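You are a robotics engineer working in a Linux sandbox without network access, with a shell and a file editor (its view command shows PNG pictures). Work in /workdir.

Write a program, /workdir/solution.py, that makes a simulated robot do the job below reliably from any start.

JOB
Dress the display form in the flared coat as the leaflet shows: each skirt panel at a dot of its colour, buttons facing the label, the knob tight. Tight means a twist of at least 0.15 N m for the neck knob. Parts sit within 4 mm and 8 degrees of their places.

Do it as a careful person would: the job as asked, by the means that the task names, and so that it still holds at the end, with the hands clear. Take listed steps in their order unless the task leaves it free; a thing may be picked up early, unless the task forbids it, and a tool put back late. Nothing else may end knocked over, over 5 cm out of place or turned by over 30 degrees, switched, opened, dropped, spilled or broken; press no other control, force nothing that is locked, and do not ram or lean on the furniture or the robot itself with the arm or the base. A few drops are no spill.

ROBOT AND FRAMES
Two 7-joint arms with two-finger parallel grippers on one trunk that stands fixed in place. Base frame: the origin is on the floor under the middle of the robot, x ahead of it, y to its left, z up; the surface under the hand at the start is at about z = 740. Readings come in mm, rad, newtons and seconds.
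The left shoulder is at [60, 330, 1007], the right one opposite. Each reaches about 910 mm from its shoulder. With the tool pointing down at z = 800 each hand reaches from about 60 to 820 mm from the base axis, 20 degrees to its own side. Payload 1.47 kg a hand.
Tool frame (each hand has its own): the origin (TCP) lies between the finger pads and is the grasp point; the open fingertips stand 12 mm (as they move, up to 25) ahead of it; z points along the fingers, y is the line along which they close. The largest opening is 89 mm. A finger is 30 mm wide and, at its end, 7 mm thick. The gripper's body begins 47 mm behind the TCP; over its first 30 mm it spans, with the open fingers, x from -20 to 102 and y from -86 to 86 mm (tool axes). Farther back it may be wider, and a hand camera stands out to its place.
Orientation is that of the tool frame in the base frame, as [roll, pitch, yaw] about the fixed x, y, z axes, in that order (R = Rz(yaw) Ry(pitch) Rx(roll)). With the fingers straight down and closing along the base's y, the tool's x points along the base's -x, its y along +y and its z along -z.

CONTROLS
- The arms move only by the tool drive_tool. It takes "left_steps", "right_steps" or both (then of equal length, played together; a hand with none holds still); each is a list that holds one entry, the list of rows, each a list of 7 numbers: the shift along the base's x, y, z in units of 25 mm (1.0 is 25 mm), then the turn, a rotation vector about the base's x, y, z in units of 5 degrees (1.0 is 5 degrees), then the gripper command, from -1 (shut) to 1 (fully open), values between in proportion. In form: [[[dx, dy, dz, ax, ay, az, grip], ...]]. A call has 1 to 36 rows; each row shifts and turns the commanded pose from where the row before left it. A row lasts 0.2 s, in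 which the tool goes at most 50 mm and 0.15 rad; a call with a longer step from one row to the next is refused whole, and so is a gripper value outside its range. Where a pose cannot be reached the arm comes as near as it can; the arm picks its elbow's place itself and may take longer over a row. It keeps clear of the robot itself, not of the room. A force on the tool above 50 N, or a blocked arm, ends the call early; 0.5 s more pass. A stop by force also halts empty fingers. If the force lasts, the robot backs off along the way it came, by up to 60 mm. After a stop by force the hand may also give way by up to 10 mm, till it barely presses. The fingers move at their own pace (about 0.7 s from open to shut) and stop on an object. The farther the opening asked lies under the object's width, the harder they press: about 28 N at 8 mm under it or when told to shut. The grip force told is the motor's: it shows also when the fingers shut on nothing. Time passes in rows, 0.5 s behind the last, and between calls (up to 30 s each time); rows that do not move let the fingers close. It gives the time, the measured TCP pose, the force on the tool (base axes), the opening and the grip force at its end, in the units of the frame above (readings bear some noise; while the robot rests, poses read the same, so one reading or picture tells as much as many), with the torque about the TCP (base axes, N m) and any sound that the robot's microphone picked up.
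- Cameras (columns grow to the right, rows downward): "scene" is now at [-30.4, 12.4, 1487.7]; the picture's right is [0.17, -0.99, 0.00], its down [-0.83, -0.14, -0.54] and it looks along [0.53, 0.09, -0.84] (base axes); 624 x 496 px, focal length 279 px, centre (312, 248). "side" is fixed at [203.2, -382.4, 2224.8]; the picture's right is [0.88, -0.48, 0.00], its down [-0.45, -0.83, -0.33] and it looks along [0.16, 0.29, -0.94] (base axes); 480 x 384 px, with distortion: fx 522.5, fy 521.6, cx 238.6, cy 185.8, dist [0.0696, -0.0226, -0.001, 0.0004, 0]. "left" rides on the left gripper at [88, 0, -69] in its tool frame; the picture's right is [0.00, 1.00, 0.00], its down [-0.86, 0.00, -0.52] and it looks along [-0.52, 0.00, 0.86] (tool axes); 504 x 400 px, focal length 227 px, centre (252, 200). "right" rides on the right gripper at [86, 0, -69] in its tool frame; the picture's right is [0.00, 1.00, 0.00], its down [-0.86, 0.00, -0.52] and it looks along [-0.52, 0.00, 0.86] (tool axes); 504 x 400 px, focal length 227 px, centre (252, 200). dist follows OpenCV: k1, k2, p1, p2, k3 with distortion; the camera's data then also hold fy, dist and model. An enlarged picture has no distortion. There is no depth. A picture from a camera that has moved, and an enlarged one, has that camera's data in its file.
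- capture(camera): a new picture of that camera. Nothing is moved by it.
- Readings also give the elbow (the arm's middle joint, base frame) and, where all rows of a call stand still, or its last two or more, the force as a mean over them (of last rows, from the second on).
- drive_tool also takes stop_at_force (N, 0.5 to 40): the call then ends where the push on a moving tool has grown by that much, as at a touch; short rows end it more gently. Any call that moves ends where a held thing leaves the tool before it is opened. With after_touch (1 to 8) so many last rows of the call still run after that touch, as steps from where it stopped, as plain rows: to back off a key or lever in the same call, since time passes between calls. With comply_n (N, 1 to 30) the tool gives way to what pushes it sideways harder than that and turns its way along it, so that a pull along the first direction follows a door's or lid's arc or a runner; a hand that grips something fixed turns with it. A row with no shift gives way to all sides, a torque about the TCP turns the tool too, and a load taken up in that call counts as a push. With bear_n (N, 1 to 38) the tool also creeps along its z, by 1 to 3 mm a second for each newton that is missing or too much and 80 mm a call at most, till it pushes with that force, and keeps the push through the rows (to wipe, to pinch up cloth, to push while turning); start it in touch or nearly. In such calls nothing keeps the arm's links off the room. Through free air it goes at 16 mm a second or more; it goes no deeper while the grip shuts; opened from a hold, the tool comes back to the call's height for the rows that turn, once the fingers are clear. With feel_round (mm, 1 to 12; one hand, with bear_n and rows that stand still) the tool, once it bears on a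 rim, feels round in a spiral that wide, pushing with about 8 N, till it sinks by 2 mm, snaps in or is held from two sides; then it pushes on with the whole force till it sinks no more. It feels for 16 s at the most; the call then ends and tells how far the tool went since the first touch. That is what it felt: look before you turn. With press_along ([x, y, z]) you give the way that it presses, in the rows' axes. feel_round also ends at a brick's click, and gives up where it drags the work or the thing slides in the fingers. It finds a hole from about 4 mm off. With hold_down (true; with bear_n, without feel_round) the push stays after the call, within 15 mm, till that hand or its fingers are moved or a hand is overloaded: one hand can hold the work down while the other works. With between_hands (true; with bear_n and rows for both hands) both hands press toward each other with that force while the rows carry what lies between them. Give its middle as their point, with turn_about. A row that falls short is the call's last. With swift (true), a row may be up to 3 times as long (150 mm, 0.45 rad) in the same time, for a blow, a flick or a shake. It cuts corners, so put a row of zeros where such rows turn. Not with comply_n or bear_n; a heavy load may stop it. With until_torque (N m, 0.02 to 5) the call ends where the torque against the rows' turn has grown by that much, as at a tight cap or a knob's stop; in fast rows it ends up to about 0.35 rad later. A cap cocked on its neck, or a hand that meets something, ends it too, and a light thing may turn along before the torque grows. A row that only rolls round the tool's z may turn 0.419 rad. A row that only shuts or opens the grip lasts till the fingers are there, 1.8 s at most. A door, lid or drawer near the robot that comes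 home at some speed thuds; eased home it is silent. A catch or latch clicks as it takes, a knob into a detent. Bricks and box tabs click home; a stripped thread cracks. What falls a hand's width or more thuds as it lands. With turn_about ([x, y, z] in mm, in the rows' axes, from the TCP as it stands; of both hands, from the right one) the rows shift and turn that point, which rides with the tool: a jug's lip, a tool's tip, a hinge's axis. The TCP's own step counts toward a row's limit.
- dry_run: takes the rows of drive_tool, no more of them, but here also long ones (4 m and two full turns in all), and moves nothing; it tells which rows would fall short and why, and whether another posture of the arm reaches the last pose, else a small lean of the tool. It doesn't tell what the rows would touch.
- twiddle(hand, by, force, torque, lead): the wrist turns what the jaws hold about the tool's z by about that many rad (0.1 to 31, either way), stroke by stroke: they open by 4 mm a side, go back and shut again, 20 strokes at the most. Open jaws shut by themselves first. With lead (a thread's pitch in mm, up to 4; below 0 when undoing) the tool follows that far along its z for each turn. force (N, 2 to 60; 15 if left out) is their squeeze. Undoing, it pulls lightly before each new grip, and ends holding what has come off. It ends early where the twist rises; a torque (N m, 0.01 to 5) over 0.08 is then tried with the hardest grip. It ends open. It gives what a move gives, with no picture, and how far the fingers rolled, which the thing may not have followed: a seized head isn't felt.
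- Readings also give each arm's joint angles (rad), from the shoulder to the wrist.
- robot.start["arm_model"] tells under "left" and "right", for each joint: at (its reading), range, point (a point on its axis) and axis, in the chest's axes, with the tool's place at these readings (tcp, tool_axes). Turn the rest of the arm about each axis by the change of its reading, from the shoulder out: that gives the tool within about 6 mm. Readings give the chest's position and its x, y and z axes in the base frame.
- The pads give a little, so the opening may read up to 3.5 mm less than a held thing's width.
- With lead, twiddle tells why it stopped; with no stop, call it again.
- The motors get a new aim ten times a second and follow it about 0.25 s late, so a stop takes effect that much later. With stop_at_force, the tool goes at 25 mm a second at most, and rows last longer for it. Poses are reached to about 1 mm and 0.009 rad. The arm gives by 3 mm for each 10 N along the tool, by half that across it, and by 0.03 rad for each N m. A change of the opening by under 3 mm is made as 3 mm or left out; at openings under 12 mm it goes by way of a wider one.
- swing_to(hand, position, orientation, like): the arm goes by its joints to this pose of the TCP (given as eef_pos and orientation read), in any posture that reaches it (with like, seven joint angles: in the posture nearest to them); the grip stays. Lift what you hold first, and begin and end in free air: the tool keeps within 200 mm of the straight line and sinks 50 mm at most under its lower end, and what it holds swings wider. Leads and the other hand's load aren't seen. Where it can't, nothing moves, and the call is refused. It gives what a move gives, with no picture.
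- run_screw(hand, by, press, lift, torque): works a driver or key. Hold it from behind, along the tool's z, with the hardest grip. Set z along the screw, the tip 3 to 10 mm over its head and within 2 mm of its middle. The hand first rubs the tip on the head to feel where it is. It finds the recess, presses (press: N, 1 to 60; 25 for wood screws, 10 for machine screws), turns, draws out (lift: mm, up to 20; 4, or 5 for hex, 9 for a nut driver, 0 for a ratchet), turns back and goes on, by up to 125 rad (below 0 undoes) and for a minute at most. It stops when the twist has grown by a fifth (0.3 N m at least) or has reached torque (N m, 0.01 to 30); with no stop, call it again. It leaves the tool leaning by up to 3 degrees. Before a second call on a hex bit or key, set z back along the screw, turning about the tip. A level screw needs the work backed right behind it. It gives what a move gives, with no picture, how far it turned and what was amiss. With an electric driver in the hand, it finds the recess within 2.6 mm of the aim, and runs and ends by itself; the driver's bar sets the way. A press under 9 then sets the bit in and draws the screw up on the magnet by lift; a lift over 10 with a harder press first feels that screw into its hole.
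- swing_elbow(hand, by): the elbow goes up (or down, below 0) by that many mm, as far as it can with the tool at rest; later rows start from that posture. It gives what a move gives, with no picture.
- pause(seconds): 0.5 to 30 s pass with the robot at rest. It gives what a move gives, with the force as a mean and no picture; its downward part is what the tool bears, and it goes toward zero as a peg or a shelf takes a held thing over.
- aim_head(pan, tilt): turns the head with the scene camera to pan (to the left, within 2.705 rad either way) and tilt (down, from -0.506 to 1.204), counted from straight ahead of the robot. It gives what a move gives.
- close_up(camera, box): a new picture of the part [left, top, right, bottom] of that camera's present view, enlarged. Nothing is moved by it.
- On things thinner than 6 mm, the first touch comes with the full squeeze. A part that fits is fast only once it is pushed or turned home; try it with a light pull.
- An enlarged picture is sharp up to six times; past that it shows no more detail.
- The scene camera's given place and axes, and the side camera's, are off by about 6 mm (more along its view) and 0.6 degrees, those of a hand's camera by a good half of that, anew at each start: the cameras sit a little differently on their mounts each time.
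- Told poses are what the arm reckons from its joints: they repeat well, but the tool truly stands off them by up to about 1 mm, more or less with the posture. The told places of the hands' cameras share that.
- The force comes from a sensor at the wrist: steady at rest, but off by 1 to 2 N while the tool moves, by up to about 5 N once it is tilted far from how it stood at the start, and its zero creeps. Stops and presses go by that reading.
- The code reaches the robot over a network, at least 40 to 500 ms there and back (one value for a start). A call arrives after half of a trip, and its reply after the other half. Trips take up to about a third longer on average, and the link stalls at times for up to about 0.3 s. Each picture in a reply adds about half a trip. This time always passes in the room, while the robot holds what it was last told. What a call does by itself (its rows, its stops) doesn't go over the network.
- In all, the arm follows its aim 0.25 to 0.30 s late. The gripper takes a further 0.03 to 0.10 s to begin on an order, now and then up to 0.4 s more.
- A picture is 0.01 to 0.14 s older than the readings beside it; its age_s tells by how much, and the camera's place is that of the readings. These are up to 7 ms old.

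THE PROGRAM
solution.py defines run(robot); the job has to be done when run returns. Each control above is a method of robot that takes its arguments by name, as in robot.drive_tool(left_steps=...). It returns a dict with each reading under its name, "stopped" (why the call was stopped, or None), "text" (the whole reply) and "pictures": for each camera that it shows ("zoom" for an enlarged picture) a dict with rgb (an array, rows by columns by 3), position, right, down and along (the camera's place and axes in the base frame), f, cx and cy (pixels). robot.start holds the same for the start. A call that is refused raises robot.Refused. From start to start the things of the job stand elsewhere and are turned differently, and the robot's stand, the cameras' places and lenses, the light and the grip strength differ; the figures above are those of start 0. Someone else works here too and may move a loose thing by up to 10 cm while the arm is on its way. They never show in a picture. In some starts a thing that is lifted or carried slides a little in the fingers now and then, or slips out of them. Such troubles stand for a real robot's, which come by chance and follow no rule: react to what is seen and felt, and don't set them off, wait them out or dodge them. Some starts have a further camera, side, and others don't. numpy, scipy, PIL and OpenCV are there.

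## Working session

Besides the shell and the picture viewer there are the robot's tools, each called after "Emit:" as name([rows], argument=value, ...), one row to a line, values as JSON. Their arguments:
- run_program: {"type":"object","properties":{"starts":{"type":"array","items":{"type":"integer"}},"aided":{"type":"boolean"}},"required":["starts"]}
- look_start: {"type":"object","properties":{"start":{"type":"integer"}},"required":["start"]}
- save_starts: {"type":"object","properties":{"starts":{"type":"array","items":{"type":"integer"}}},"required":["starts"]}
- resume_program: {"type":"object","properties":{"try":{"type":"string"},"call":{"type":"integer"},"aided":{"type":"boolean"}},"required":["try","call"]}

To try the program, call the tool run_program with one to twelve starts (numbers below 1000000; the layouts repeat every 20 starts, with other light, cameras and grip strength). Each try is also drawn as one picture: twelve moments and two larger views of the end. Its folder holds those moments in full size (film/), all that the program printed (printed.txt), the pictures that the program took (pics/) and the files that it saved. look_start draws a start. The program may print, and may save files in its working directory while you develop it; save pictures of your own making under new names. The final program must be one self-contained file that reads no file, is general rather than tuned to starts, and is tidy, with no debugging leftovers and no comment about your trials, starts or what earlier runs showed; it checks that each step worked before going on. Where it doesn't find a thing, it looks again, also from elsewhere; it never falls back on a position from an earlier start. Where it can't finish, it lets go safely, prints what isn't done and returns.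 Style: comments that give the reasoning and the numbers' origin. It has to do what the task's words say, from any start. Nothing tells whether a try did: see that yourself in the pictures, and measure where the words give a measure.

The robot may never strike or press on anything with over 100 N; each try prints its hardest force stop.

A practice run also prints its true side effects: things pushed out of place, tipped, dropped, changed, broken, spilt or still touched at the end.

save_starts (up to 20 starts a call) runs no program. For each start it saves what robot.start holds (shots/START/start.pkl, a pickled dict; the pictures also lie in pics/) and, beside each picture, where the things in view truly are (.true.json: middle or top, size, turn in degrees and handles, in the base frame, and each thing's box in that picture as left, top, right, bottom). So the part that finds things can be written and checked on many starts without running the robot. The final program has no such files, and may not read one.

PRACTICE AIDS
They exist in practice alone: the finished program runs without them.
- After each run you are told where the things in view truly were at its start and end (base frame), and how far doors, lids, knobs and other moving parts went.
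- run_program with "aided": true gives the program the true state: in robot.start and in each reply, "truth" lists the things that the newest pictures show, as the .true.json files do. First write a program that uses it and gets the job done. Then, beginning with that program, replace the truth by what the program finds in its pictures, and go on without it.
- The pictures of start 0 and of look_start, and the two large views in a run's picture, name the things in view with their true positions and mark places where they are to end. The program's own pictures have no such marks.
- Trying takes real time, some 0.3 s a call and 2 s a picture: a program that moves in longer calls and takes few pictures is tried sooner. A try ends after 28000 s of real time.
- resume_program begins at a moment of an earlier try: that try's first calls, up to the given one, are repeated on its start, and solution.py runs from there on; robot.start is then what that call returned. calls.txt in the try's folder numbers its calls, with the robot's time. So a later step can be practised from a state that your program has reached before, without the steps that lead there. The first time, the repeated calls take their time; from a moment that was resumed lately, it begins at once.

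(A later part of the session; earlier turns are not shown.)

```bash
cd /workdir && cat src/a_geometry.py src/c_parts.py
```

```text
"""Dresses the display form in the flared coat, in the leaflet's order: five red panels, five cream
panels, belt, bodice, two sleeves, collar, neck disc and knob.

The cameras give no depth, so each thing is found by its colours and then measured by laying the edges of
its known shape over the pictures. The form, seen from several sides, also shows how the cameras really
sit on their mounts. For each part a planner picks an arm, a grip and postures that serve both where it
lies and where it goes; if there are none, the form is turned or the part is laid down another way. Over
its seat, the part and the form are measured in the same pictures. The part is then lowered by feel, let
go, and measured once more. What has slipped or been moved is looked for and taken again.
"""
from collections import namedtuple
from contextlib import suppress

import cv2
import numpy as np
from scipy.spatial.transform import Rotation

# Lengths are in mm, angles in rad, and poses are 4 x 4 matrices in the base frame.
X, Y, Z = np.eye(3)
DEG = np.pi / 180
HANDS = ("left", "right")


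class Failed(Exception):
    """A step did not work and cannot be made good where it stands."""


# ---------------------------------------------------------------------------------------------
# Poses
# ---------------------------------------------------------------------------------------------

def unit(v):
    v = np.asarray(v, float)
    return v / (np.linalg.norm(v, axis=-1, keepdims=True) + 1e-12)


def pose(p=(0, 0, 0), R=None):
    T = np.eye(4)
    T[:3, 3] = p
    if R is not None:
        T[:3, :3] = R
    return T


def spin(rotvec):
    return Rotation.from_rotvec(rotvec).as_matrix()


def shift(x=0.0, y=0.0, z=0.0):
    return pose((x, y, z))


def turn(axis, angle):
    return pose(R=spin(np.asarray(axis) * angle))


def axes(z, x):
    """The rotation with this z axis whose x axis lies as near to x as it can."""
    z = unit(z)
    x = unit(np.asarray(x, float) - z * np.dot(x, z))
    return np.column_stack([x, np.cross(z, x), z])


def inv(T):
    return pose(-T[:3, :3].T @ T[:3, 3], T[:3, :3].T)


def apply(T, points):
    return np.asarray(points, float) @ T[:3, :3].T + T[:3, 3]


def rotvec(R):
    return Rotation.from_matrix(R[:3, :3]).as_rotvec()


def twist(T):
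    """A pose as six numbers: its shift and its rotation vector."""
    return np.r_[T[:3, 3], rotvec(T)]


def gap(A, B):
    """Distance and angle between two poses."""
    d = twist(inv(A) @ B)
    return np.linalg.norm(d[:3]), np.linalg.norm(d[3:])


def between(A, B, t):
    """The pose at the share t of the straight way from A to B."""
    return pose(A[:3, 3] + t * (B[:3, 3] - A[:3, 3]),
                spin(t * rotvec(B[:3, :3] @ A[:3, :3].T)) @ A[:3, :3])


def heading(azimuth, elevation=0.0):
    return np.array([np.cos(azimuth) * np.cos(elevation), np.sin(azimuth) * np.cos(elevation),
                     np.sin(elevation)])


def yaw_of(T):
    return np.arctan2(T[1, 0], T[0, 0])


def upright(T):
    return pose(T[:3, 3]) @ turn(Z, yaw_of(T))


def wrap(angle):
    return (angle + np.pi) % (2 * np.pi) - np.pi
# ---------------------------------------------------------------------------------------------
# The kit. All sizes were measured by fitting these shapes to enlarged pictures.
# ---------------------------------------------------------------------------------------------

FLARE = 53 / 125            # the form's cone narrows from 80 to 27 mm over its 125 mm
FACE = 36 * DEG             # and has ten faces
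# The form's origin lies on top of its round base. The base's thickness, and the heights of the cone's top
# with its ten pins and of the end of the threaded stud on the post:
BASE, WAIST, STUD_END = 16.0, 125.0, 255.0
HEM = 120.7                 # how far a panel hangs below its tab


class Kind:
    """A kind of thing. paint gives the colour of points on it, downs the ways that it can lie (what
    points down, in its own axes; first as in the kit), tips the same for poses from which it tips over
    into a handier way, stances the poses in which it stands on end on the origin, period the turn about
    its z after which it looks the same (0 if it is round), and bulk the solid that the arms keep clear of."""

    def __init__(self, name, shape, paint, downs=(-Z,), tips=(), stances=(), period=2 * np.pi, bulk=None, pitch=1.5):
        self.name, self.shape, self.stances, self.period, self.bulk = name, shape, stances, period, bulk or shape
        self.skin = shape.skin(pitch)
        self.colours = paint(*self.skin.T)
        self.main = np.bincount(self.colours, minlength=6)[:ANY].argmax()
        self.middle = (self.skin.min(0) + self.skin.max(0)) / 2
        self.radius = np.linalg.norm(self.skin - self.middle, axis=1).max()
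        self.hull = self.bulk.skin(self.radius / 4)
        self.rests, self.tips = ([self.resting(down) for down in ways] for ways in (downs, tips))

    def resting(self, down):
        """Its pose on the level z = 0, with its middle over the origin."""
        T = pose(R=axes(-np.array(down, float), X if abs(unit(down)[0]) < 0.99 else Z).T) @ pose(-self.middle)
        return shift(z=-apply(T, self.skin)[:, 2].min()) @ T

    def lying(self, T):
        """The way of lying that is nearest to the pose T."""
        return max(self.rests, key=lambda rest: rest[2, :3] @ T[2, :3])


def form_shape():
    corner = 1 / np.cos(FACE / 2)
    s = Shape().loft(ring(100, -BASE, n=48), ring(100, -2, n=48), ring(98, 0, n=48))
    s.loft(ring(80 * corner, 0, n=10, phase=FACE / 2), ring(27 * corner, WAIST, n=10, phase=FACE / 2))
    s.loft(rectangle(-3.5, 3.5, -6, 6, WAIST), rectangle(-3.5, 3.5, -6, 6, 231), rectangle(-2.3, 2.3, -4.8, 4.8, 236))
    s.loft(ring(2.8, 235.5, n=12), ring(2.8, STUD_END - 1, n=12), ring(1.8, STUD_END, n=12), soft=(1,))
    for k in range(10):
        pin = 19.5 * heading(k * FACE)
        s.loft(*(ring(r, WAIST + z, at=pin, n=10) for r, z in ((1.5, -0.5), (1.5, 5.7), (0.65, 8))), soft=(1,))
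        s.line(ring(4, 0.3, at=dot(k), n=12), Z)
    return s


def dot(face):
    """Each face's dot lies on the base, 8.7 degrees beside the face's middle."""
    return 92.5 * heading(face * FACE + 8.7 * DEG) + 0.3 * Z


def panel_shape():
    """The origin lies under the hole in the tab; x points outward and z up when the panel hangs."""
    def at(z, out):
        return 7.5 - FLARE * z + out

    def half_width(z):
        return 8.36 - 0.1383 * z

    s, tab = Shape(), np.array([[-5.6, -4.1, 0], [9.8, -8.36, 0], [9.8, 8.36, 0], [-5.6, 4.1, 0]])
    s.loft(*(rectangle(at(z, 0.23), at(z, 2.33), -half_width(z), half_width(z), z) for z in (0, -HEM)), soft=(0,))
    s.loft(*(rectangle(at(z, 2.33), at(z, 12), -5.05, 5.05, z) for z in (-12, -HEM)))
    s.loft(tab, tab + 2 * Z).line(ring(2.25, 2, n=16), Z)
    for z in (-106.6, -102.55, -99.7):      # the borders of the gold hem and stripe
        s.line([(at(z, 12), -5, z), (at(z, 12), 5, z)], (1, 0, FLARE), False)
        for side in (-1, 1):
            s.line([(at(z, 2.33), side * 5, z), (at(z, 2.33), side * half_width(z), z)], (1, 0, FLARE), False)
    return s


def bodice_shape():
    """The origin lies in the middle of the waist, and x points toward the buttons."""
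    rings = [ring(rx, z, ry) for z, rx, ry in (
        (0, 23.05, 26.9), (14, 24.75, 29.5), (28, 26.3, 32.2), (42, 27.55, 35.05), (54, 26.7, 37.25),
        (64, 24.45, 38.55), (74, 19.7, 39.65), (82.8, 13.5, 38.5))]
    s = Shape().loft(*rings, soft=range(1, 8)).loft(ring(11, 82.8), ring(11, 98.8), ring(10, 99.8))
    s.line(rectangle(-3.95, 3.95, -6.45, 6.45, 99.8), Z)
    for side in (-1, 1):
        s.line(rectangle(-4.3, 4.3, side * 30 - 1.6, side * 30 + 1.6, 82.8), Z)
        s.line([(r[0, 0] + 0.2, side * 5.05, r[0, 2]) for r in rings], X, False)
    return s


TUBE = shift(21.9) @ turn(Y, -9.85 * DEG)       # the axis of a sleeve's tube


def sleeve_shape(s=None, T=np.eye(4)):
    """The origin lies under the shoulder plate, at the root of the tab; x points outward."""
    def plate(z, inset):
        corner = ring(2 - inset, z, n=16)[4:9] + [-2.9, 6.85, 0]
        return np.vstack([[22, 8.85 - inset, z], corner, corner[::-1] * [1, -1, 1], [22, inset - 8.85, z]])

    s = (s or Shape()).loft(plate(0, 0.8), plate(1.2, 0), plate(3.3, 0), plate(4.8, 1.2), soft=range(4), T=T)
    s.loft(ring(8.95, -84.1, n=24), ring(10.75, -4.1, n=24), ring(8.05, 2.7, n=24), soft=(1, 2), T=T @ TUBE)
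    s.loft(ring(8.1, -96, n=24), ring(8.9, -84.1, n=24), T=T @ TUBE)
    return s.loft(*(rectangle(-x, x, -y, y, z) for x, y, z in ((1.4, 4, 0), (1.4, 4, -16), (0.4, 2, -20))), T=T)


# The sleeves come hanging on either side of a wooden block.
STAND = (-12, 12, -20, 20, 0, 111.5)
HOOKS = [shift(0, side * 12, 111.7) @ turn(Z, side * np.pi / 2) @ turn(Y, DEG) for side in (-1, 1)]


def leaflet_shape():
    """An A3 card that leans back on a foot, printed with a grid of 4 x 3 pictures."""
    lean = turn(Y, 32 * DEG)
    s = Shape().box(0, 2, -210, 210, 3, 300, T=lean)
    rows = [[(0, -200, z), (0, 200, z)] for z in (9, 96, 183, 270)]
    for line in rows + [[(0, y, 96), (0, y, 270)] for y in range(-200, 201, 100)]:
        s.line(apply(lean, line), -lean[:3, 0], False)
    return s


def ring_shape(profile, bore=None):
    s = Shape().loft(*(ring(r, z) for z, r in profile), soft=range(1, len(profile) - 1))
    return s.line(ring(bore, profile[-1][0]), Z) if bore else s


def ring_paint(colour, bore):
    return lambda x, y, z: np.where(np.hypot(x, y) < bore, ANY, colour)


def panel_kind(name, colour):
    """Only its front has the gold hem. Rib up, it rests on the hem and the tip of its tab; rib down, it
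    lies flat on the rib or tips to either side."""
    down = np.array([-0.882, 0, -0.471])
    return Kind(name, panel_shape(), lambda x, y, z: np.where((z < -104) & (x + FLARE * z > 8.5), GOLD, colour),
                [down, (1, 0, FLARE), (0.86, 0.35, 0.37), (0.86, -0.35, 0.37)],
                [spin(tilt * DEG * Y) @ down for tilt in (-45, -60, -72)],
                [turn(Y, np.arctan(FLARE)) @ shift(-7.5 - FLARE * HEM, 0, HEM)])


FORM = Kind("form", form_shape(), lambda x, y, z: np.where(z < 0.1, BROWN, np.where(z < WAIST + 0.1, PALE, ANY)),
            period=FACE, pitch=2.5,
            bulk=Shape().loft(ring(101, -BASE, n=20), ring(101, 0, n=20)).box(-3.5, 3.5, -6, 6, WAIST, 236)
            .loft(ring(84.1, 0, n=10, phase=FACE / 2), ring(28.4, WAIST, n=10, phase=FACE / 2))
            .loft(ring(22, WAIST, n=10), ring(22, WAIST + 8, n=10)).box(-3, 3, -3, 3, 236, STUD_END))
PANELS = {RED: panel_kind("red panel", RED), PALE: panel_kind("cream panel", PALE)}
BELT = Kind("belt", ring_shape([(0, 28.9), (8, 28.9), (12, 27.9)], 8.1), ring_paint(GOLD, 8), period=0)
BODICE = Kind("bodice", bodice_shape(), lambda x, y, z: np.where(
    z > 83.5, np.where(np.hypot(x, y) < 8, ANY, PALE), np.where((x > 0) & (np.abs(y) < 5) & (z < 82), GOLD, RED)),
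    [-Z, (1, 0, -0.04), (-1, 0, -0.04)], pitch=2.0)
SLEEVE = Kind("sleeve", sleeve_shape(),
              lambda x, y, z: np.where(z < -82, GOLD, np.where((x < 2) & (z < -1), ANY, PALE)),
              [(-0.07, 1, -0.04), (-0.07, -1, -0.04), (0.7, 0.7, 0.08), (0.7, -0.7, 0.08), (0.99, 0, 0.13)],
              [TUBE[:3, :3] @ (0, side * np.cos(a), np.sin(a)) for a in (58 * DEG, 68 * DEG) for side in (1, -1)],
              [turn(Z, a * DEG) @ shift(z=98) @ inv(TUBE) for a in range(0, 360, 45)])
RACK = Kind("sleeve stand", sleeve_shape(sleeve_shape(Shape().box(*STAND), HOOKS[0]), HOOKS[1]),
            lambda x, y, z: np.where((np.abs(y) < 20.5) & (z < 111.6), BROWN, np.where(z < 29, GOLD, PALE)),
            period=np.pi, bulk=Shape().box(*STAND), pitch=2.0)
COLLAR = Kind("collar", ring_shape([(0, 15.95), (11.8, 15.95)], 12), ring_paint(GOLD, 12), [-Z, X], period=0)
DISC = Kind("neck disc", ring_shape([(0, 14.45), (2.5, 15), (6.4, 15), (8.9, 14.45)], 3.5),
            ring_paint(BROWN, 3.5), period=0)
KNOB = Kind("knob", Shape().loft(ring(8.3, 0), ring(10.9, 2.6), ring(12.6, 5.5), ring(12.8, 13), ring(12, 18.1),
                                 ring(6.4, 21.6), soft=(1, 2, 5)).loft(ring(6.4, 21.3, n=16), ring(3, 26.1, n=16)),
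            lambda x, y, z: np.where(z > 13, GOLD, ANY), [-Z, X], period=0)      # its lower half mirrors the mat
```

```bash
cd /workdir && cat src/f_plan.py src/g_job.py
```

```text
# ---------------------------------------------------------------------------------------------
# Planning: which arm takes a thing, and how, so that it can also put it where it goes
# ---------------------------------------------------------------------------------------------

# Costs only rank the choices: a plain, roomy move costs nothing, and each awkwardness adds about 1.
# T is the tool's pose in the thing's axes; the fingers come and go at the opening. The widths are those
# of the shapes above, where the pads meet them.
Grip = namedtuple("Grip", "T width opening cost")
# A pose T at which a thing is taken or left, and the poses by which it gets from there to free air.
Stop = namedtuple("Stop", "T way thing tag", defaults=(None, None))
# How an arm serves a stop: the step by which the open hand backs off to free air, its posture there,
# and its posture at the end of the way.
Station = namedtuple("Station", "cost arm grip stop back q_back q_out")
Transfer = namedtuple("Transfer", "cost take leave")


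def pinch(foot, up, side, lean, width, spare, cost, rise=1.5):
    """A grip on a line that rises from foot. The hand leans toward side, where its camera is, or away
    from it. The pads' lowest corner stays rise above foot, with the line well inside the pads."""
    up, side, way = unit(up), unit(side), 1 if lean >= 0 else -1
    back = np.cos(lean) * up + np.sin(lean) * side
    across = np.cos(lean) * side - np.sin(lean) * up
    corner = foot + rise * up + way * np.interp(abs(lean) / DEG, (0, 12, 45, 78, 90), (15, 7, 0, -7, -15)) * side
    return Grip(pose(corner - way * 15 * across + tip(width) * back, axes(-back, across)), width, width + spare, cost)


def panel_grips(kind):
    """By the rib, with the camera toward the tab: only so does it see the hole and the pin. One that
    lies rib down is taken by its edges: at the narrow end to be turned over, or where there is room."""
    out, slope = unit([1, 0, FLARE]), unit([-FLARE, 0, 1])
    grips = [pinch(np.array([9.83 - FLARE * z, 0, z]), out, slope, lean * DEG, 10.1, 14, abs(lean) / 25 + extra)
             for z, extra in ((-45, 0), (-75, 0.6)) for lean in (0, 15, 28, 40, -15, -30, -45)]
    for rest in kind.rests[1:]:
        for z, width, leans, cost in ((-22, 24.5, (30, 20, -50, -62), 3), (-85, 42, (0, 30, -30), 5)):
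            up, plate = rest[2, :3], np.array([8.8 - FLARE * z, 0, z])
            foot, along = plate - apply(rest, plate)[2] * up, slope - (slope @ up) * up
            grips += [pinch(foot, up, way * along, lean * DEG, width, 20, cost)
                      for lean in leans for way in ((np.sign(lean),) if z == -22 else (1, -1))]
    return grips


def ring_grips(diameter, leans):
    """Across a round thing: as low as the pads can go, or a little higher where something is in their way."""
    return [pinch(np.zeros(3), Z, X, lean * DEG, diameter, 14, abs(lean) / 25 + extra, rise)
            for lean in leans for rise, extra in ((1.5, 0), (4.0, 1.5))]


def bodice_grips():
    """By the neck, which is round, so that for one that lies the hand may come from any side; or, where
    the neck is out of reach, across the chest, where the sides are nearly parallel, and less deeply if
    it has rolled so that a finger would meet the table."""
    def by_neck(a, lean, extra=0.0):
        cost = abs(lean) / 30 + abs(np.sin(a * DEG)) / 2 + extra
        return pinch(82.8 * Z, Z, heading(a * DEG), lean * DEG, 22, 16, cost, 2.5)

    grips = [by_neck(a, lean) for a in range(0, 360, 45)
             for lean in (0, 20, -20, -40) + ((-60, -75, -90, 40, 60) if a % 180 == 0 else ())]
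    for z, width, depth, cost in ((54, 77.5, 12, 3), (36, 71.5, 12, 4), (54, 77.5, 6, 5), (36, 71.5, 6, 6),
                                  (22, 66, 7, 7)):
        grips += [pinch(z * Z - depth * up, up, -np.sign(lean) * Z, lean * DEG, width, min(14, OPEN - width), cost)
                  for up in (X, -X) for lean in (20, 35, 50, -20, -35, -50)]
    return grips + [by_neck(a + side, lean, 1) for a in (0, 180) for side in (-50, -25, 25, 50) for lean in (-68, 68)]


def sleeve_grips():
    """By the top of the tube, from outside and above; obliquely, where the outside faces away from the
    robot; or, for one that lies, across the tube's lower part."""
    grips, axis = [], TUBE[:3, 2]
    upper, lower = apply(TUBE, (0, 0, -35)), apply(TUBE, (0, 0, -62))
    for way in (1, -1):
        grips += [pinch(np.array([9.5, 0, -9]), X, way * Z, way * lean * DEG, 21.4, 12, abs(lean - 50) / 40 + (way < 0))
                  for lean in (0, 30, 50, 70, 90)]
        for side in (1, -1):
            out = TUBE[:3, :3] @ heading(side * 40 * DEG)
            grips += [pinch(upper - 7.5 * out, out, way * axis, way * lean * DEG, 20.3, 8, 2 - way / 2)
                      for lean in (25, 45, 60)]
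            for out in (TUBE[:3, :3] @ heading(side * a * DEG) for a in (68, 90, 112, 140, 168)):
                grips += [pinch(lower - 7 * out, out, way * axis, lean * DEG, 19.5, 8, 3 + abs(lean) / 40)
                          for lean in (0, 28, -25, -45, -62)]
    return grips


GRIPS = {
    **{kind: panel_grips(kind) for kind in PANELS.values()},
    BELT: ring_grips(57.8, (-62, -66, 0, -30)),      # only the first two let the post pass the hand
    COLLAR: ring_grips(31.9, (0, 15, -15, 28, -30, -45, -62)),      # the last also takes it off its side
    DISC: ring_grips(30, (0, 15, -15, 28, -30, -45)),
    KNOB: ring_grips(25.6, (0, 15, -15, 28, -30, -45, -62)),
    BODICE: bodice_grips(),
    SLEEVE: sleeve_grips(),
    FORM: [pinch(196 * Z, Z, side, lean * DEG, width, 18, abs(lean) / 40 + extra, 0)      # by its flat post
           for side, width, extra in ((Y, 7, 0), (-Y, 7, 0), (X, 12, 0.3), (-X, 12, 0.3))
           for lean in (0, 25, -25, 45, -65)],
}


def variants(kind, T):
    """Round things may be held and seated at any turn. If they lie on their side, one turn is level."""
    if kind.period:
        return [T]
    start = pose(T[:3, 3], axes(T[:3, 2], Z)) if abs(T[2, 2]) < 0.7 else T
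    return [start @ turn(Z, a * DEG) for a in range(0, 360, 30)]


def carry_cost(arm, a, b):
    """Of two ways to carry a thing, the better has less turning of the joints and swings out less."""
    return 0.12 * np.abs(b - a).sum() + max(0.0, arm.strays(a, b) - 40) / 50


class Planner:
    """Plans for one kind of thing and one state of the table."""

    def __init__(self, world, kind):
        self.world, self.kind, self.known = world, kind, {}

    def stations(self, arm, grip, stops):
        """The ways in which an arm can serve any of the stops with this grip."""
        for stop in stops:
            if (arm, id(grip), id(stop)) not in self.known:
                self.known[arm, id(grip), id(stop)] = list(self._stations(arm, grip, stop)), grip, stop
        return [station for stop in stops for station in self.known[arm, id(grip), id(stop)][0]]

    def _stations(self, arm, grip, stop):
        tool = stop.T @ grip.T
        way = [T @ grip.T for T in stop.way]
        if not all(arm.may_reach(T) for T in (tool, way[-1])):
            return
        if self.kind is KNOB and stop.tag and (grip.T[2, 2] > -0.999 or np.hypot(*grip.T[:2, 3]) > 2):
            return      # the wrist can only screw it on about the tool's own axis
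        if self.kind is BODICE and stop.tag and grip.T[2, 0] > 0.8:
            return      # with the camera on top of a level hand, the hand would hide the form
        obstacles = self.world.obstacles(but=stop.thing)
        itself = [t.distance for t in self.world.things if t.carrier is stop.thing is not None]
        itself.append(Thing(self.kind, stop.T).distance)
        # The knob's seat is at the limit of the arm's reach, so there the hand rises no more than it must.
        for back in (shift(z=-d) for d in (33 if self.kind is KNOB and stop.tag else 45, 70, 100)):
            if clearance(placed(hand_balls(grip.opening), tool @ back), obstacles + itself) > 18:
                break
        room = 500.0
        for width, path, things in ((grip.opening, [tool @ back], obstacles + itself), (grip.width, way, obstacles)):
            poses = np.array([tool] + [between(A, B, t) for A, B in zip([tool] + path, path)
                                       for t in np.linspace(1, 0, int(gap(A, B)[0] / 15) + 1, endpoint=False)])
            balls = placed(hand_balls(width), poses)
            # The fingers are placed to a millimetre; the rest of the hand is to keep 3 mm more.
            balls[..., 3] += 3 * (balls[..., 3] > 10)
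            room = min(room, clearance(balls, things).min())
            if room < 0.5:
                return
        for q, cost in arm.best_postures(tool, obstacles + itself, other=Arm.REST, count=3):
            q_back = arm.follow(q, [tool @ back], obstacles, Arm.REST)
            q_out = None if q_back is None else arm.follow(q, way, obstacles, Arm.REST)
            if q_out is not None:
                yield Station(cost + max(0, 1.3 - room), arm, grip, stop, back, q_back, q_out)

    def delivery(self, arm, grip, targets):
        """The best station at which an arm can leave what it holds now, or None."""
        return min(self.stations(arm, grip, targets), default=None,
                   key=lambda station: station.cost + carry_cost(arm, arm.q, station.q_out))

    def transfer(self, sources, targets, grips):
        """The cheapest way to take the thing at one of the sources and leave it at one of the targets."""
        best = None
        for grip in sorted(grips, key=lambda g: g.cost):
            if best and best.cost < grip.cost + 2:
                break
            for arm in self.world.arms:
                for take in self.stations(arm, grip, sources):
                    for leave in self.stations(arm, grip, targets):
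                        cost = grip.cost + take.cost + leave.cost
                        if best is None or cost < best.cost:
                            cost += carry_cost(arm, take.q_out, leave.q_out)
                            best = Transfer(cost, take, leave) if best is None or cost < best.cost else best
        return best
# ---------------------------------------------------------------------------------------------
# Handling
# ---------------------------------------------------------------------------------------------

# A place in the coat: the pose T in the axes of the thing that bears it.
Seat = namedtuple("Seat", "base T")

# The way out of a seat, in its axes: first till the part is about 4 mm clear of the pin, stud, neck or slot
# that takes it, as the shapes give them, and then on to free air.
WAYS = {**dict.fromkeys(PANELS.values(), ((0, 0, 12), (22, 0, 32))), BELT: ((0, 0, 132), (0, 0, 155)),
        BODICE: ((0, 0, 120), (0, 0, 142)), SLEEVE: ((0, 0, 24), (25, 0, 44)), COLLAR: ((0, 0, 21), (0, 0, 58)),
        DISC: ((0, 0, 20), (0, 0, 45)), KNOB: ((0, 0, 12), (0, 0, 30))}
# A panel is offered with its hem 5 mm out, so that the tab lands first and the hem then swings in.
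OFFERS = dict.fromkeys(PANELS.values(), turn(Y, -2.5 * DEG))
# A sleeve's tab has play in its slot, so once it is let go it hangs a little nearer to the body.
SAGS = {SLEEVE: shift(z=0.4) @ turn(Y, 1.9 * DEG)}
NUDGED = (0.7, 0.7, 0.4, 0.001, 0.001, 0.004)   # the form from one picture to the next
# Pins and slots catch within about 1.5 mm. If the aim by sight has missed, the next ones lie round it.
AIMS = ((0, 0), (1.2, 0), (-1.2, 0), (0, 1.2), (0, -1.2))
FORM_WEIGHT = 13.5  # N, as the wrist feels it
GIVE = 0.5          # mm that the outstretched arm gives for each N; the robot's description has 0.3
PITCH = 1.0         # of the stud's thread, which has the size of M6
TIGHT = 0.24        # N m: the 0.15 asked for, with room for the sensor's error; the form's weight holds more


class Astray(Failed):
    """A thing is not where it was thought to be."""

    def __init__(self, thing):
        super().__init__(f"the {thing.kind.name} has gone astray")
        self.thing = thing


def in_hand(kind):
    """How far a thing may slide and pivot between the pads. The belt is seen face on, where its tilt
    hardly shows, so one fit may change that only a little."""
    return np.array((2.0, 0.8, 2.0) + ((0.015,) * 3 if kind is BELT else (0.04, 0.1, 0.04)))


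def misfit(kind, T, goal):
    """How far a thing at T is from the goal: mm at its origin or its middle, and the angle."""
    d = inv(goal) @ T
    points = np.array([np.zeros(3), kind.middle])
    angle = np.arccos(np.clip(d[2, 2], -1, 1)) if kind.period == 0 else np.linalg.norm(rotvec(d))
    return np.linalg.norm(apply(d, points) - points, axis=1).max(), angle


class Dresser:
    """The single moves of the job, each checked by sight or by feel."""

    def __init__(self, robot):
        self.rig = Rig(robot)
        self.world = World(self.rig)
        self.grip, self.missed = None, []       # the grip in use, and those that have failed

    # --- looking

    def views(self, arm, points, margin=15.0):
        """Pictures of these points from the hand's camera and, unless the arm hides them, the head's."""
        w = self.world
        eye = w.scene_camera.T[:3, 3]
        free = w.blockers()[-1].shape.hides(points, eye).mean() < 0.7
        return [w.photo(camera, points, margin) for camera in ([arm, None] if free else [arm])]

    def refit(self, thing, views, sigma, frame, guesses=(), good=0.8):
        """Fits a thing where it should be, and if that is poor, from other guesses (poses in frame's axes)."""
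        links = [k for view in views for k in view.links] + (thing.carrier.links if thing.carrier else [])

        def restore(T, poses):
            for link, link_pose in zip(links, poses):
                link.T = link_pose
            thing.put(T, thing.carrier)

        start, first, best = thing.T, [k.T for k in links], (-1,)
        for guess in (None, np.eye(4), *guesses):
            restore(start if guess is None else frame @ guess @ inv(frame) @ start, first)
            thing.loosen(sigma, frame)
            if guess is not None:
                slide(views[0], thing, thing.own[0], 10)
                thing.own[0].prior = thing.own[0].T
                for view in views[1:]:
                    slide(view, thing, view.links[0], 6)
            best = max(best, (self.world.merit(thing, views, 3), thing.T, [k.T for k in links]), key=lambda b: b[0])
            if best[0] > good:
                break
        if best[0] < 0.6 and len(views) == 2:       # the arm may hide more from the head than it should
            restore(start, first)
            return self.refit(thing, views[:1], sigma, frame, guesses, good)
        restore(*best[1:])
        if thing.kind is BODICE:        # only the colour of the placket tells its front from its back
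            front = sum(self.world.colour_share(thing, view) for view in views)
            thing.put(best[1] @ turn(Z, np.pi), thing.carrier)
            if sum(self.world.colour_share(thing, view) for view in views) < front + 0.08:
< truncated lines 267-283 >
...tack([points, np.full(len(points), 2.0)])

    def measure_coat(self, views, *also, but=None):
        """Fits the form with all that is on it, together with these things, which the caller has loosened.
        What the cameras' places are off by then drops out of the one's pose relative to the other."""
        form = self.world.form
        coat = [t for t in self.world.things if t.rides(form) and t not in (*also, but)]
        start = form.T
        for doubt in (2.5, 8, 25):
            form.put(upright(form.T))
            form.loosen(np.multiply(NUDGED, np.array([doubt / 2.5] * 2 + [1, 1, 1, doubt / 2.5]) ** 1.5), form.T)
            if doubt > 10:
                slide(views[-1], form, form.own[0], doubt)
            pairs = [(view, t) for t in coat + list(also) for view in views]
            shares, counts = np.array(fit(pairs, min(doubt, 6))[:len(views) * len(coat)]).T
            if shares @ counts > 0.6 * counts.sum() > 20:
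                return
        form.put(start)
        raise Astray(form)

    # --- where things are taken and left

    @staticmethod
    def targets(kind, seats):
        """The stops at which a kind of thing goes into these seats."""
        stops = []
        for seat in seats:
            for T in variants(kind, seat.T):
                offer = OFFERS.get(kind, np.eye(4))
                way = [seat.base.T @ T @ shift(*p) @ offer for p in WAYS[kind]]
                stops.append(Stop(seat.base.T @ T @ offer, way, None, Seat(seat.base, T)))
        return stops

    @staticmethod
    def sources(thing):
        """The stops at which a thing is taken from where it lies or hangs."""
        stops = []
        for T in variants(thing.kind, thing.T):
            if thing.seat is None:
                way = [shift(z=45) @ T]
            else:
                seat = thing.seat.base.T @ thing.seat.T
                way = [pose(apply(seat, p), T[:3, :3]) for p in WAYS[thing.kind]]
            stops.append(Stop(T, way, thing))
        return stops

    # --- the moves

    def reach(self, station):
        """Goes to a thing, looks once more, and brings the open fingers round it. Tells whether they are."""
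        w, arm, grip, stop = self.world, station.arm, station.grip, station.stop
        thing = stop.thing
        thing.put(stop.T, thing.carrier)
        w.park(arm.other)
        arm.grip(grip.opening)
        arm.swing(station.q_back, w.obstacles())
        views = self.views(arm, thing.corners)
        level = thing.seat is None and w.beyond_mat(thing.middle) < -thing.kind.radius
        if thing is w.form:
            self.measure_coat(views)
        elif self.refit(thing, views, RESTING if level else TIPPED, pose(thing.middle)) < 0.6:
            self.missed.append(id(grip.T))      # if it is there after all, it will be seen from elsewhere
            thing.put(stop.T, thing.carrier)
            raise Astray(thing)
        elif (sunk := w.sunk(thing.kind, thing.T, 6)) > 2:      # one picture tells the distance poorly
            thing.put(w.raised(thing.kind, thing.T, sunk - 1, views[0].T[:3, 3]), thing.carrier)
        if max(misfit(thing.kind, thing.T, stop.T) / np.array([4, 4 * DEG])) > 1:
            return False
        if thing.kind.period == 0:
            thing.put(pose(thing.T[:3, 3], axes(thing.T[:3, 2], stop.T[:3, 0])), thing.carrier)
        tool = thing.T @ grip.T
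        if arm.move(tool @ shift(z=-15), stop_at_force=6) and not arm.move(tool, speed=10, stop_at_force=3):
            arm.move(arm.tool @ shift(z=-0.7))
        if gap(arm.tool, tool)[0] < 3:
            return True
        self.missed.append(id(grip.T))
        arm.move(tool @ station.back)
        return False

    def clasp(self, station):
        """Goes to a thing and grips it. Tells whether it holds it."""
        arm, grip, thing = station.arm, station.grip, station.stop.thing
        if not self.reach(station):
            return False
        # 8 mm under the width gives the full squeeze, and the opening may then read up to 3.5 mm less.
        if not -4 < arm.grip(grip.width - 9) - grip.width < 1.5 + 0.1 * grip.width:
            self.missed.append(id(grip.T))
            self.release(station, thing, thing.carrier)
            return False
        self.grip, thing.seat, thing.rested = grip, None, thing.T
        thing.put(arm.tool @ inv(grip.T), arm)
        self.note_load(arm, thing)
        return True

    def lift(self, station):
        arm, stop = station.arm, station.stop
        way = [T @ inv(stop.T) @ arm.tool for T in stop.way]
        arm.move(way[0], speed=25, stop_at_force=20)
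        self.check_hold(arm, stop.thing)
        if way[1:]:
            arm.move(*way[1:], speed=70)

    @staticmethod
    def release(station, thing, carrier=None):
        """Opens the fingers, leaves the thing to its new carrier, and draws the hand back."""
        arm = station.arm
        thing.put(thing.T, carrier)
        arm.load = np.zeros((0, 4))
        arm.grip(station.grip.opening)
        arm.move(arm.aim @ station.back, speed=50)

    def sight(self, arm, thing, seat):
        """Measures the held thing and its seat in the same pictures. Gives the tool's pose in the thing's axes."""
        goal = seat.base.T @ seat.T
        self.check_hold(arm, thing)
        views = self.views(arm, np.vstack([thing.corners, apply(goal @ inv(thing.T), thing.corners)]), 25)
        self.check_hold(arm, thing, views)
        if seat.base is not self.world.form:
            seat.base.loosen(SETTLED)
        self.measure_coat(views, thing.loosen(in_hand(thing.kind) / 2, arm.tool @ shift(z=20)))
        return inv(thing.T) @ arm.tool

    def insert(self, station, thing):
        """Lines a held thing up over its seat by sight and lowers it. Tells whether it is home."""
        arm, seat, kind = station.arm, station.stop.tag, thing.kind
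        offer, ((_, _, hover), outside) = OFFERS.get(kind, np.eye(4)), WAYS[kind]

        def at(*offset):
            return seat.base.T @ seat.T @ shift(*offset) @ offer

        hold = self.sight(arm, thing, seat)
        if max(gap(hold, station.grip.T) / np.array([6, 8 * DEG])) > 1:
            return False
        for aim in AIMS:
            for speed in (50, 15, 15, 15):
                if not arm.move(at(*aim, hover) @ hold, speed=speed, stop_at_force=5):
                    arm.move(at(*outside) @ hold, speed=25, stop_at_force=12)
                    raise Astray(self.world.form)       # nothing should be in the way so far out
                hold = self.sight(arm, thing, seat)
                miss = inv(at(*aim, hover)) @ thing.T
                if np.linalg.norm(miss[:2, 3]) < 1.0 and misfit(kind, miss, np.eye(4))[1] < 1.2 * DEG:
                    break
            # Slowly till it has entered; the stop at a touch comes 0.25 s late.
            entered = max(0.7, hover - 35)
            if arm.move(at(*aim, hover) @ hold, at(*aim, entered) @ hold, speed=6, stop_at_force=3) and entered > 1:
                if arm.move(at(*aim, 8) @ hold, speed=20, stop_at_force=5):
                    arm.move(at(*aim, 0.7) @ hold, speed=6, stop_at_force=3)
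            hold = self.sight(arm, thing, seat)
            height = (inv(at()) @ thing.T)[2, 3]
            if 2.5 < height < hover - 9:        # it has entered, and only rubs
                arm.move(shift(z=0.7 - height) @ arm.tool, speed=12, stop_at_force=9)
                hold = self.sight(arm, thing, seat)
            # It drops the last bit when the fingers open, but the knob stays on the start of its thread.
            home = at(0, 0, np.clip(height, 0, 4 if kind is KNOB else 2))
            if max(misfit(kind, thing.T, home) / np.array([3, 6 * DEG])) < 1:
                return True
            arm.move(shift(z=at(0, 0, hover)[2, 3] - thing.T[2, 3]) @ arm.tool, speed=25, stop_at_force=12)
            hold = self.sight(arm, thing, seat)
        arm.move(at(*outside) @ hold, speed=50, stop_at_force=8)
        return False

    def lay_down(self, station, thing):
        """Lowers a held thing till it touches the mat and lets go. If it has shifted in the hand, it stays
        held, so that another place is planned."""
        arm, stop = station.arm, station.stop
        arm.swing(station.q_out, self.world.obstacles())
        self.check_hold(arm, thing, self.views(arm, thing.corners))
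        hold = inv(thing.T) @ arm.tool
        if max(gap(hold, station.grip.T) / np.array([6, 8 * DEG])) < 1:
            arm.move(shift(z=6) @ stop.T @ hold, stop_at_force=6)
            arm.move(shift(z=-2) @ stop.T @ hold, speed=8, stop_at_force=3)
            self.check_hold(arm, thing)
            self.release(station, thing)
            if thing.kind.lying(stop.T)[2, :3] @ stop.T[2, :3] < 0.99:     # it was let go to tip over
                raise Astray(thing)

    def screw(self, station, knob):
        """Turns the knob, which is between the fingers, down the stud. It is tight once the wrist has
        felt the twist rise with the knob on the disc; higher up, that means that it has caught askew."""
        arm, form, tight = station.arm, self.world.form, False
        knob.put(knob.T, form)
        for _ in range(8):      # one call makes about 3 turns, and the knob has about 6 to go
            start = arm.tool[2, 3]
            stopped = self.rig.call("twiddle", hand=arm.name, by=31, lead=PITCH, torque=TIGHT)["stopped"]
            arm.aim, arm.order, arm.load = arm.tool, arm.width, np.zeros((0, 4))
            knob.put(shift(z=arm.tool[2, 3] - start) @ knob.T, form)
            self.inspect(arm, knob)
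            height = (inv(form.T @ knob.seat.T) @ knob.T)[2, 3]
            if stopped and "twist" in stopped:
                tight = height < 2
                if tight:
                    break
                self.rig.call("twiddle", hand=arm.name, by=-2 * np.pi, lead=-PITCH, force=40)
                arm.aim, arm.order = arm.tool, arm.width
                arm.grip(station.grip.opening)
            centred = pose(apply(knob.T, (0, 0, station.grip.T[2, 3])), axes(-Z, arm.tool[:3, 0]))
            arm.move(centred, speed=10, stop_at_force=5)
        self.release(station, knob, form)
        knob.sits = self.inspect(arm, knob) and tight

    def off_seat(self, thing, views):
        """Measures a thing on the form. Gives the share that it uses of the 4 mm and 8 degrees allowed."""
        self.measure_coat(views, but=thing)
        home = thing.seat.T @ SAGS.get(thing.kind, np.eye(4))
        seat, start = thing.seat.base.T @ home, thing.T
        # A free fit can slide along the line of sight, onto the edges beside the thing's own. It counts
        # only where it explains the pictures better than a fit that stays near the seat.
        thing.put(seat, thing.carrier)
        merit, near = self.world.merit(thing.loosen((0.7, 0.012), seat), views, 1.2), thing.T
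        thing.put(start, thing.carrier)
        free = self.refit(thing, views, (1.5, 0.03), start, [inv(start) @ seat], good=1)
        if max(merit, free) < 0.5:
            raise Astray(thing)
        if merit > free - 0.03:
            thing.put(near, thing.carrier)
        thing.loosen(SETTLED, thing.T)
        return max(misfit(thing.kind, thing.T, thing.seat.base.T @ home) / np.array([4, 8 * DEG]))

    def inspect(self, arm, thing):
        """Whether a thing sits well, with a quarter of what is allowed kept for the error in measuring."""
        return self.off_seat(thing, self.views(arm, thing.corners, 25)) < 0.75

    def review(self, kinds):
        """Looks at the coat from both sides and from the front, since the hand may have pushed one part
        while it set the next. A part that no picture shows well keeps its last measure."""
        w, views = self.world, []
        things = [t for t in w.things if t.kind in kinds and t.sits]
        corners = np.vstack([t.corners for t in things])
        for arm in w.arms:
            w.park(arm.other)
            directions = [heading(arm.side * a * DEG, e * DEG) for a in (90, 110, 135, 160) for e in (55, 40)]
            if w.vantage(arm, corners.mean(0), 280, directions):
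                views.append(w.photo(arm, corners, 20))
        w.park(w.arms[-1])
        views.append(w.photo(None, corners, 20))
        self.measure_coat(views)
        for thing in things:
            good = [view for view in views if len(view.outline(thing)[0]) > 30]
            thing.sits = not good or self.off_seat(thing, good) < 0.9

    def haul(self, station):
        """Takes the form along its way, hanging by its post just clear of the mat. The pads can barely
        hold its weight. Where it has slid down the hand rises again before the next step, for if it
        drags, the post wrenches the jaws open."""
        arm, form, way = station.arm, station.stop.thing, station.stop.way
        unloaded, width, ground, risen = arm.reading("contact_force")[2], arm.width, form.T[2, 3], 0
        for A, B in zip(way[:1] + way, way):
            lacking = FORM_WEIGHT - (unloaded - arm.reading("contact_force")[2])
            rise = GIVE * lacking + 1.5 if lacking > 1.5 else 0
            if risen + rise > 28 or abs(arm.width - width) > 1.5:
                break
            risen += rise
            arm.move(shift(z=rise) @ B @ inv(A) @ arm.tool, speed=70, trim=True)
        arm.move(shift(z=-risen) @ arm.tool, speed=8, trim=True, stop_at_force=FORM_WEIGHT - 2)
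        self.release(station, form)
        form.put(shift(z=ground - form.T[2, 3]) @ form.T)

    def move_form(self, angle, position):
        """Turns the form by the angle and brings it to the position, in as many strokes as the wrist needs."""
        w, form = self.world, self.world.form
        for _ in range(8):
            start, planner = form.T, Planner(w, FORM)
            step = (position - start[:3, 3]) * [1, 1, 0]
            if abs(angle) < 3 * DEG and np.linalg.norm(step) < 4:
                return
            for share in (1, 0.67, 0.5, 0.34, 0.2):
                count = int(share * max(abs(angle) / (20 * DEG), np.linalg.norm(step) / 20)) + 2
                way = [pose(t * step + 6 * Z) @ start @ turn(Z, t * angle) for t in np.linspace(0, share, count)]
                stops, obstacles = [Stop(start, way, form)], w.obstacles(but=form)
                stations = [s for arm in w.arms for grip in self.grips(FORM) for s in planner.stations(arm, grip, stops)
                            if arm.follow(s.q_out, [way[-1] @ grip.T @ s.back], obstacles, Arm.REST) is not None]
                if stations:
                    break
            else:
                raise Failed("the form's post is out of reach")
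            station = min(stations, key=lambda s: s.cost + s.grip.cost)
            if self.clasp(station):
                self.haul(station)
            w.find_form_again(0)
            angle -= share * angle / 2 + wrap(yaw_of(form.T) - yaw_of(start) - share * angle / 2)
        raise Failed("the form cannot be turned")
```

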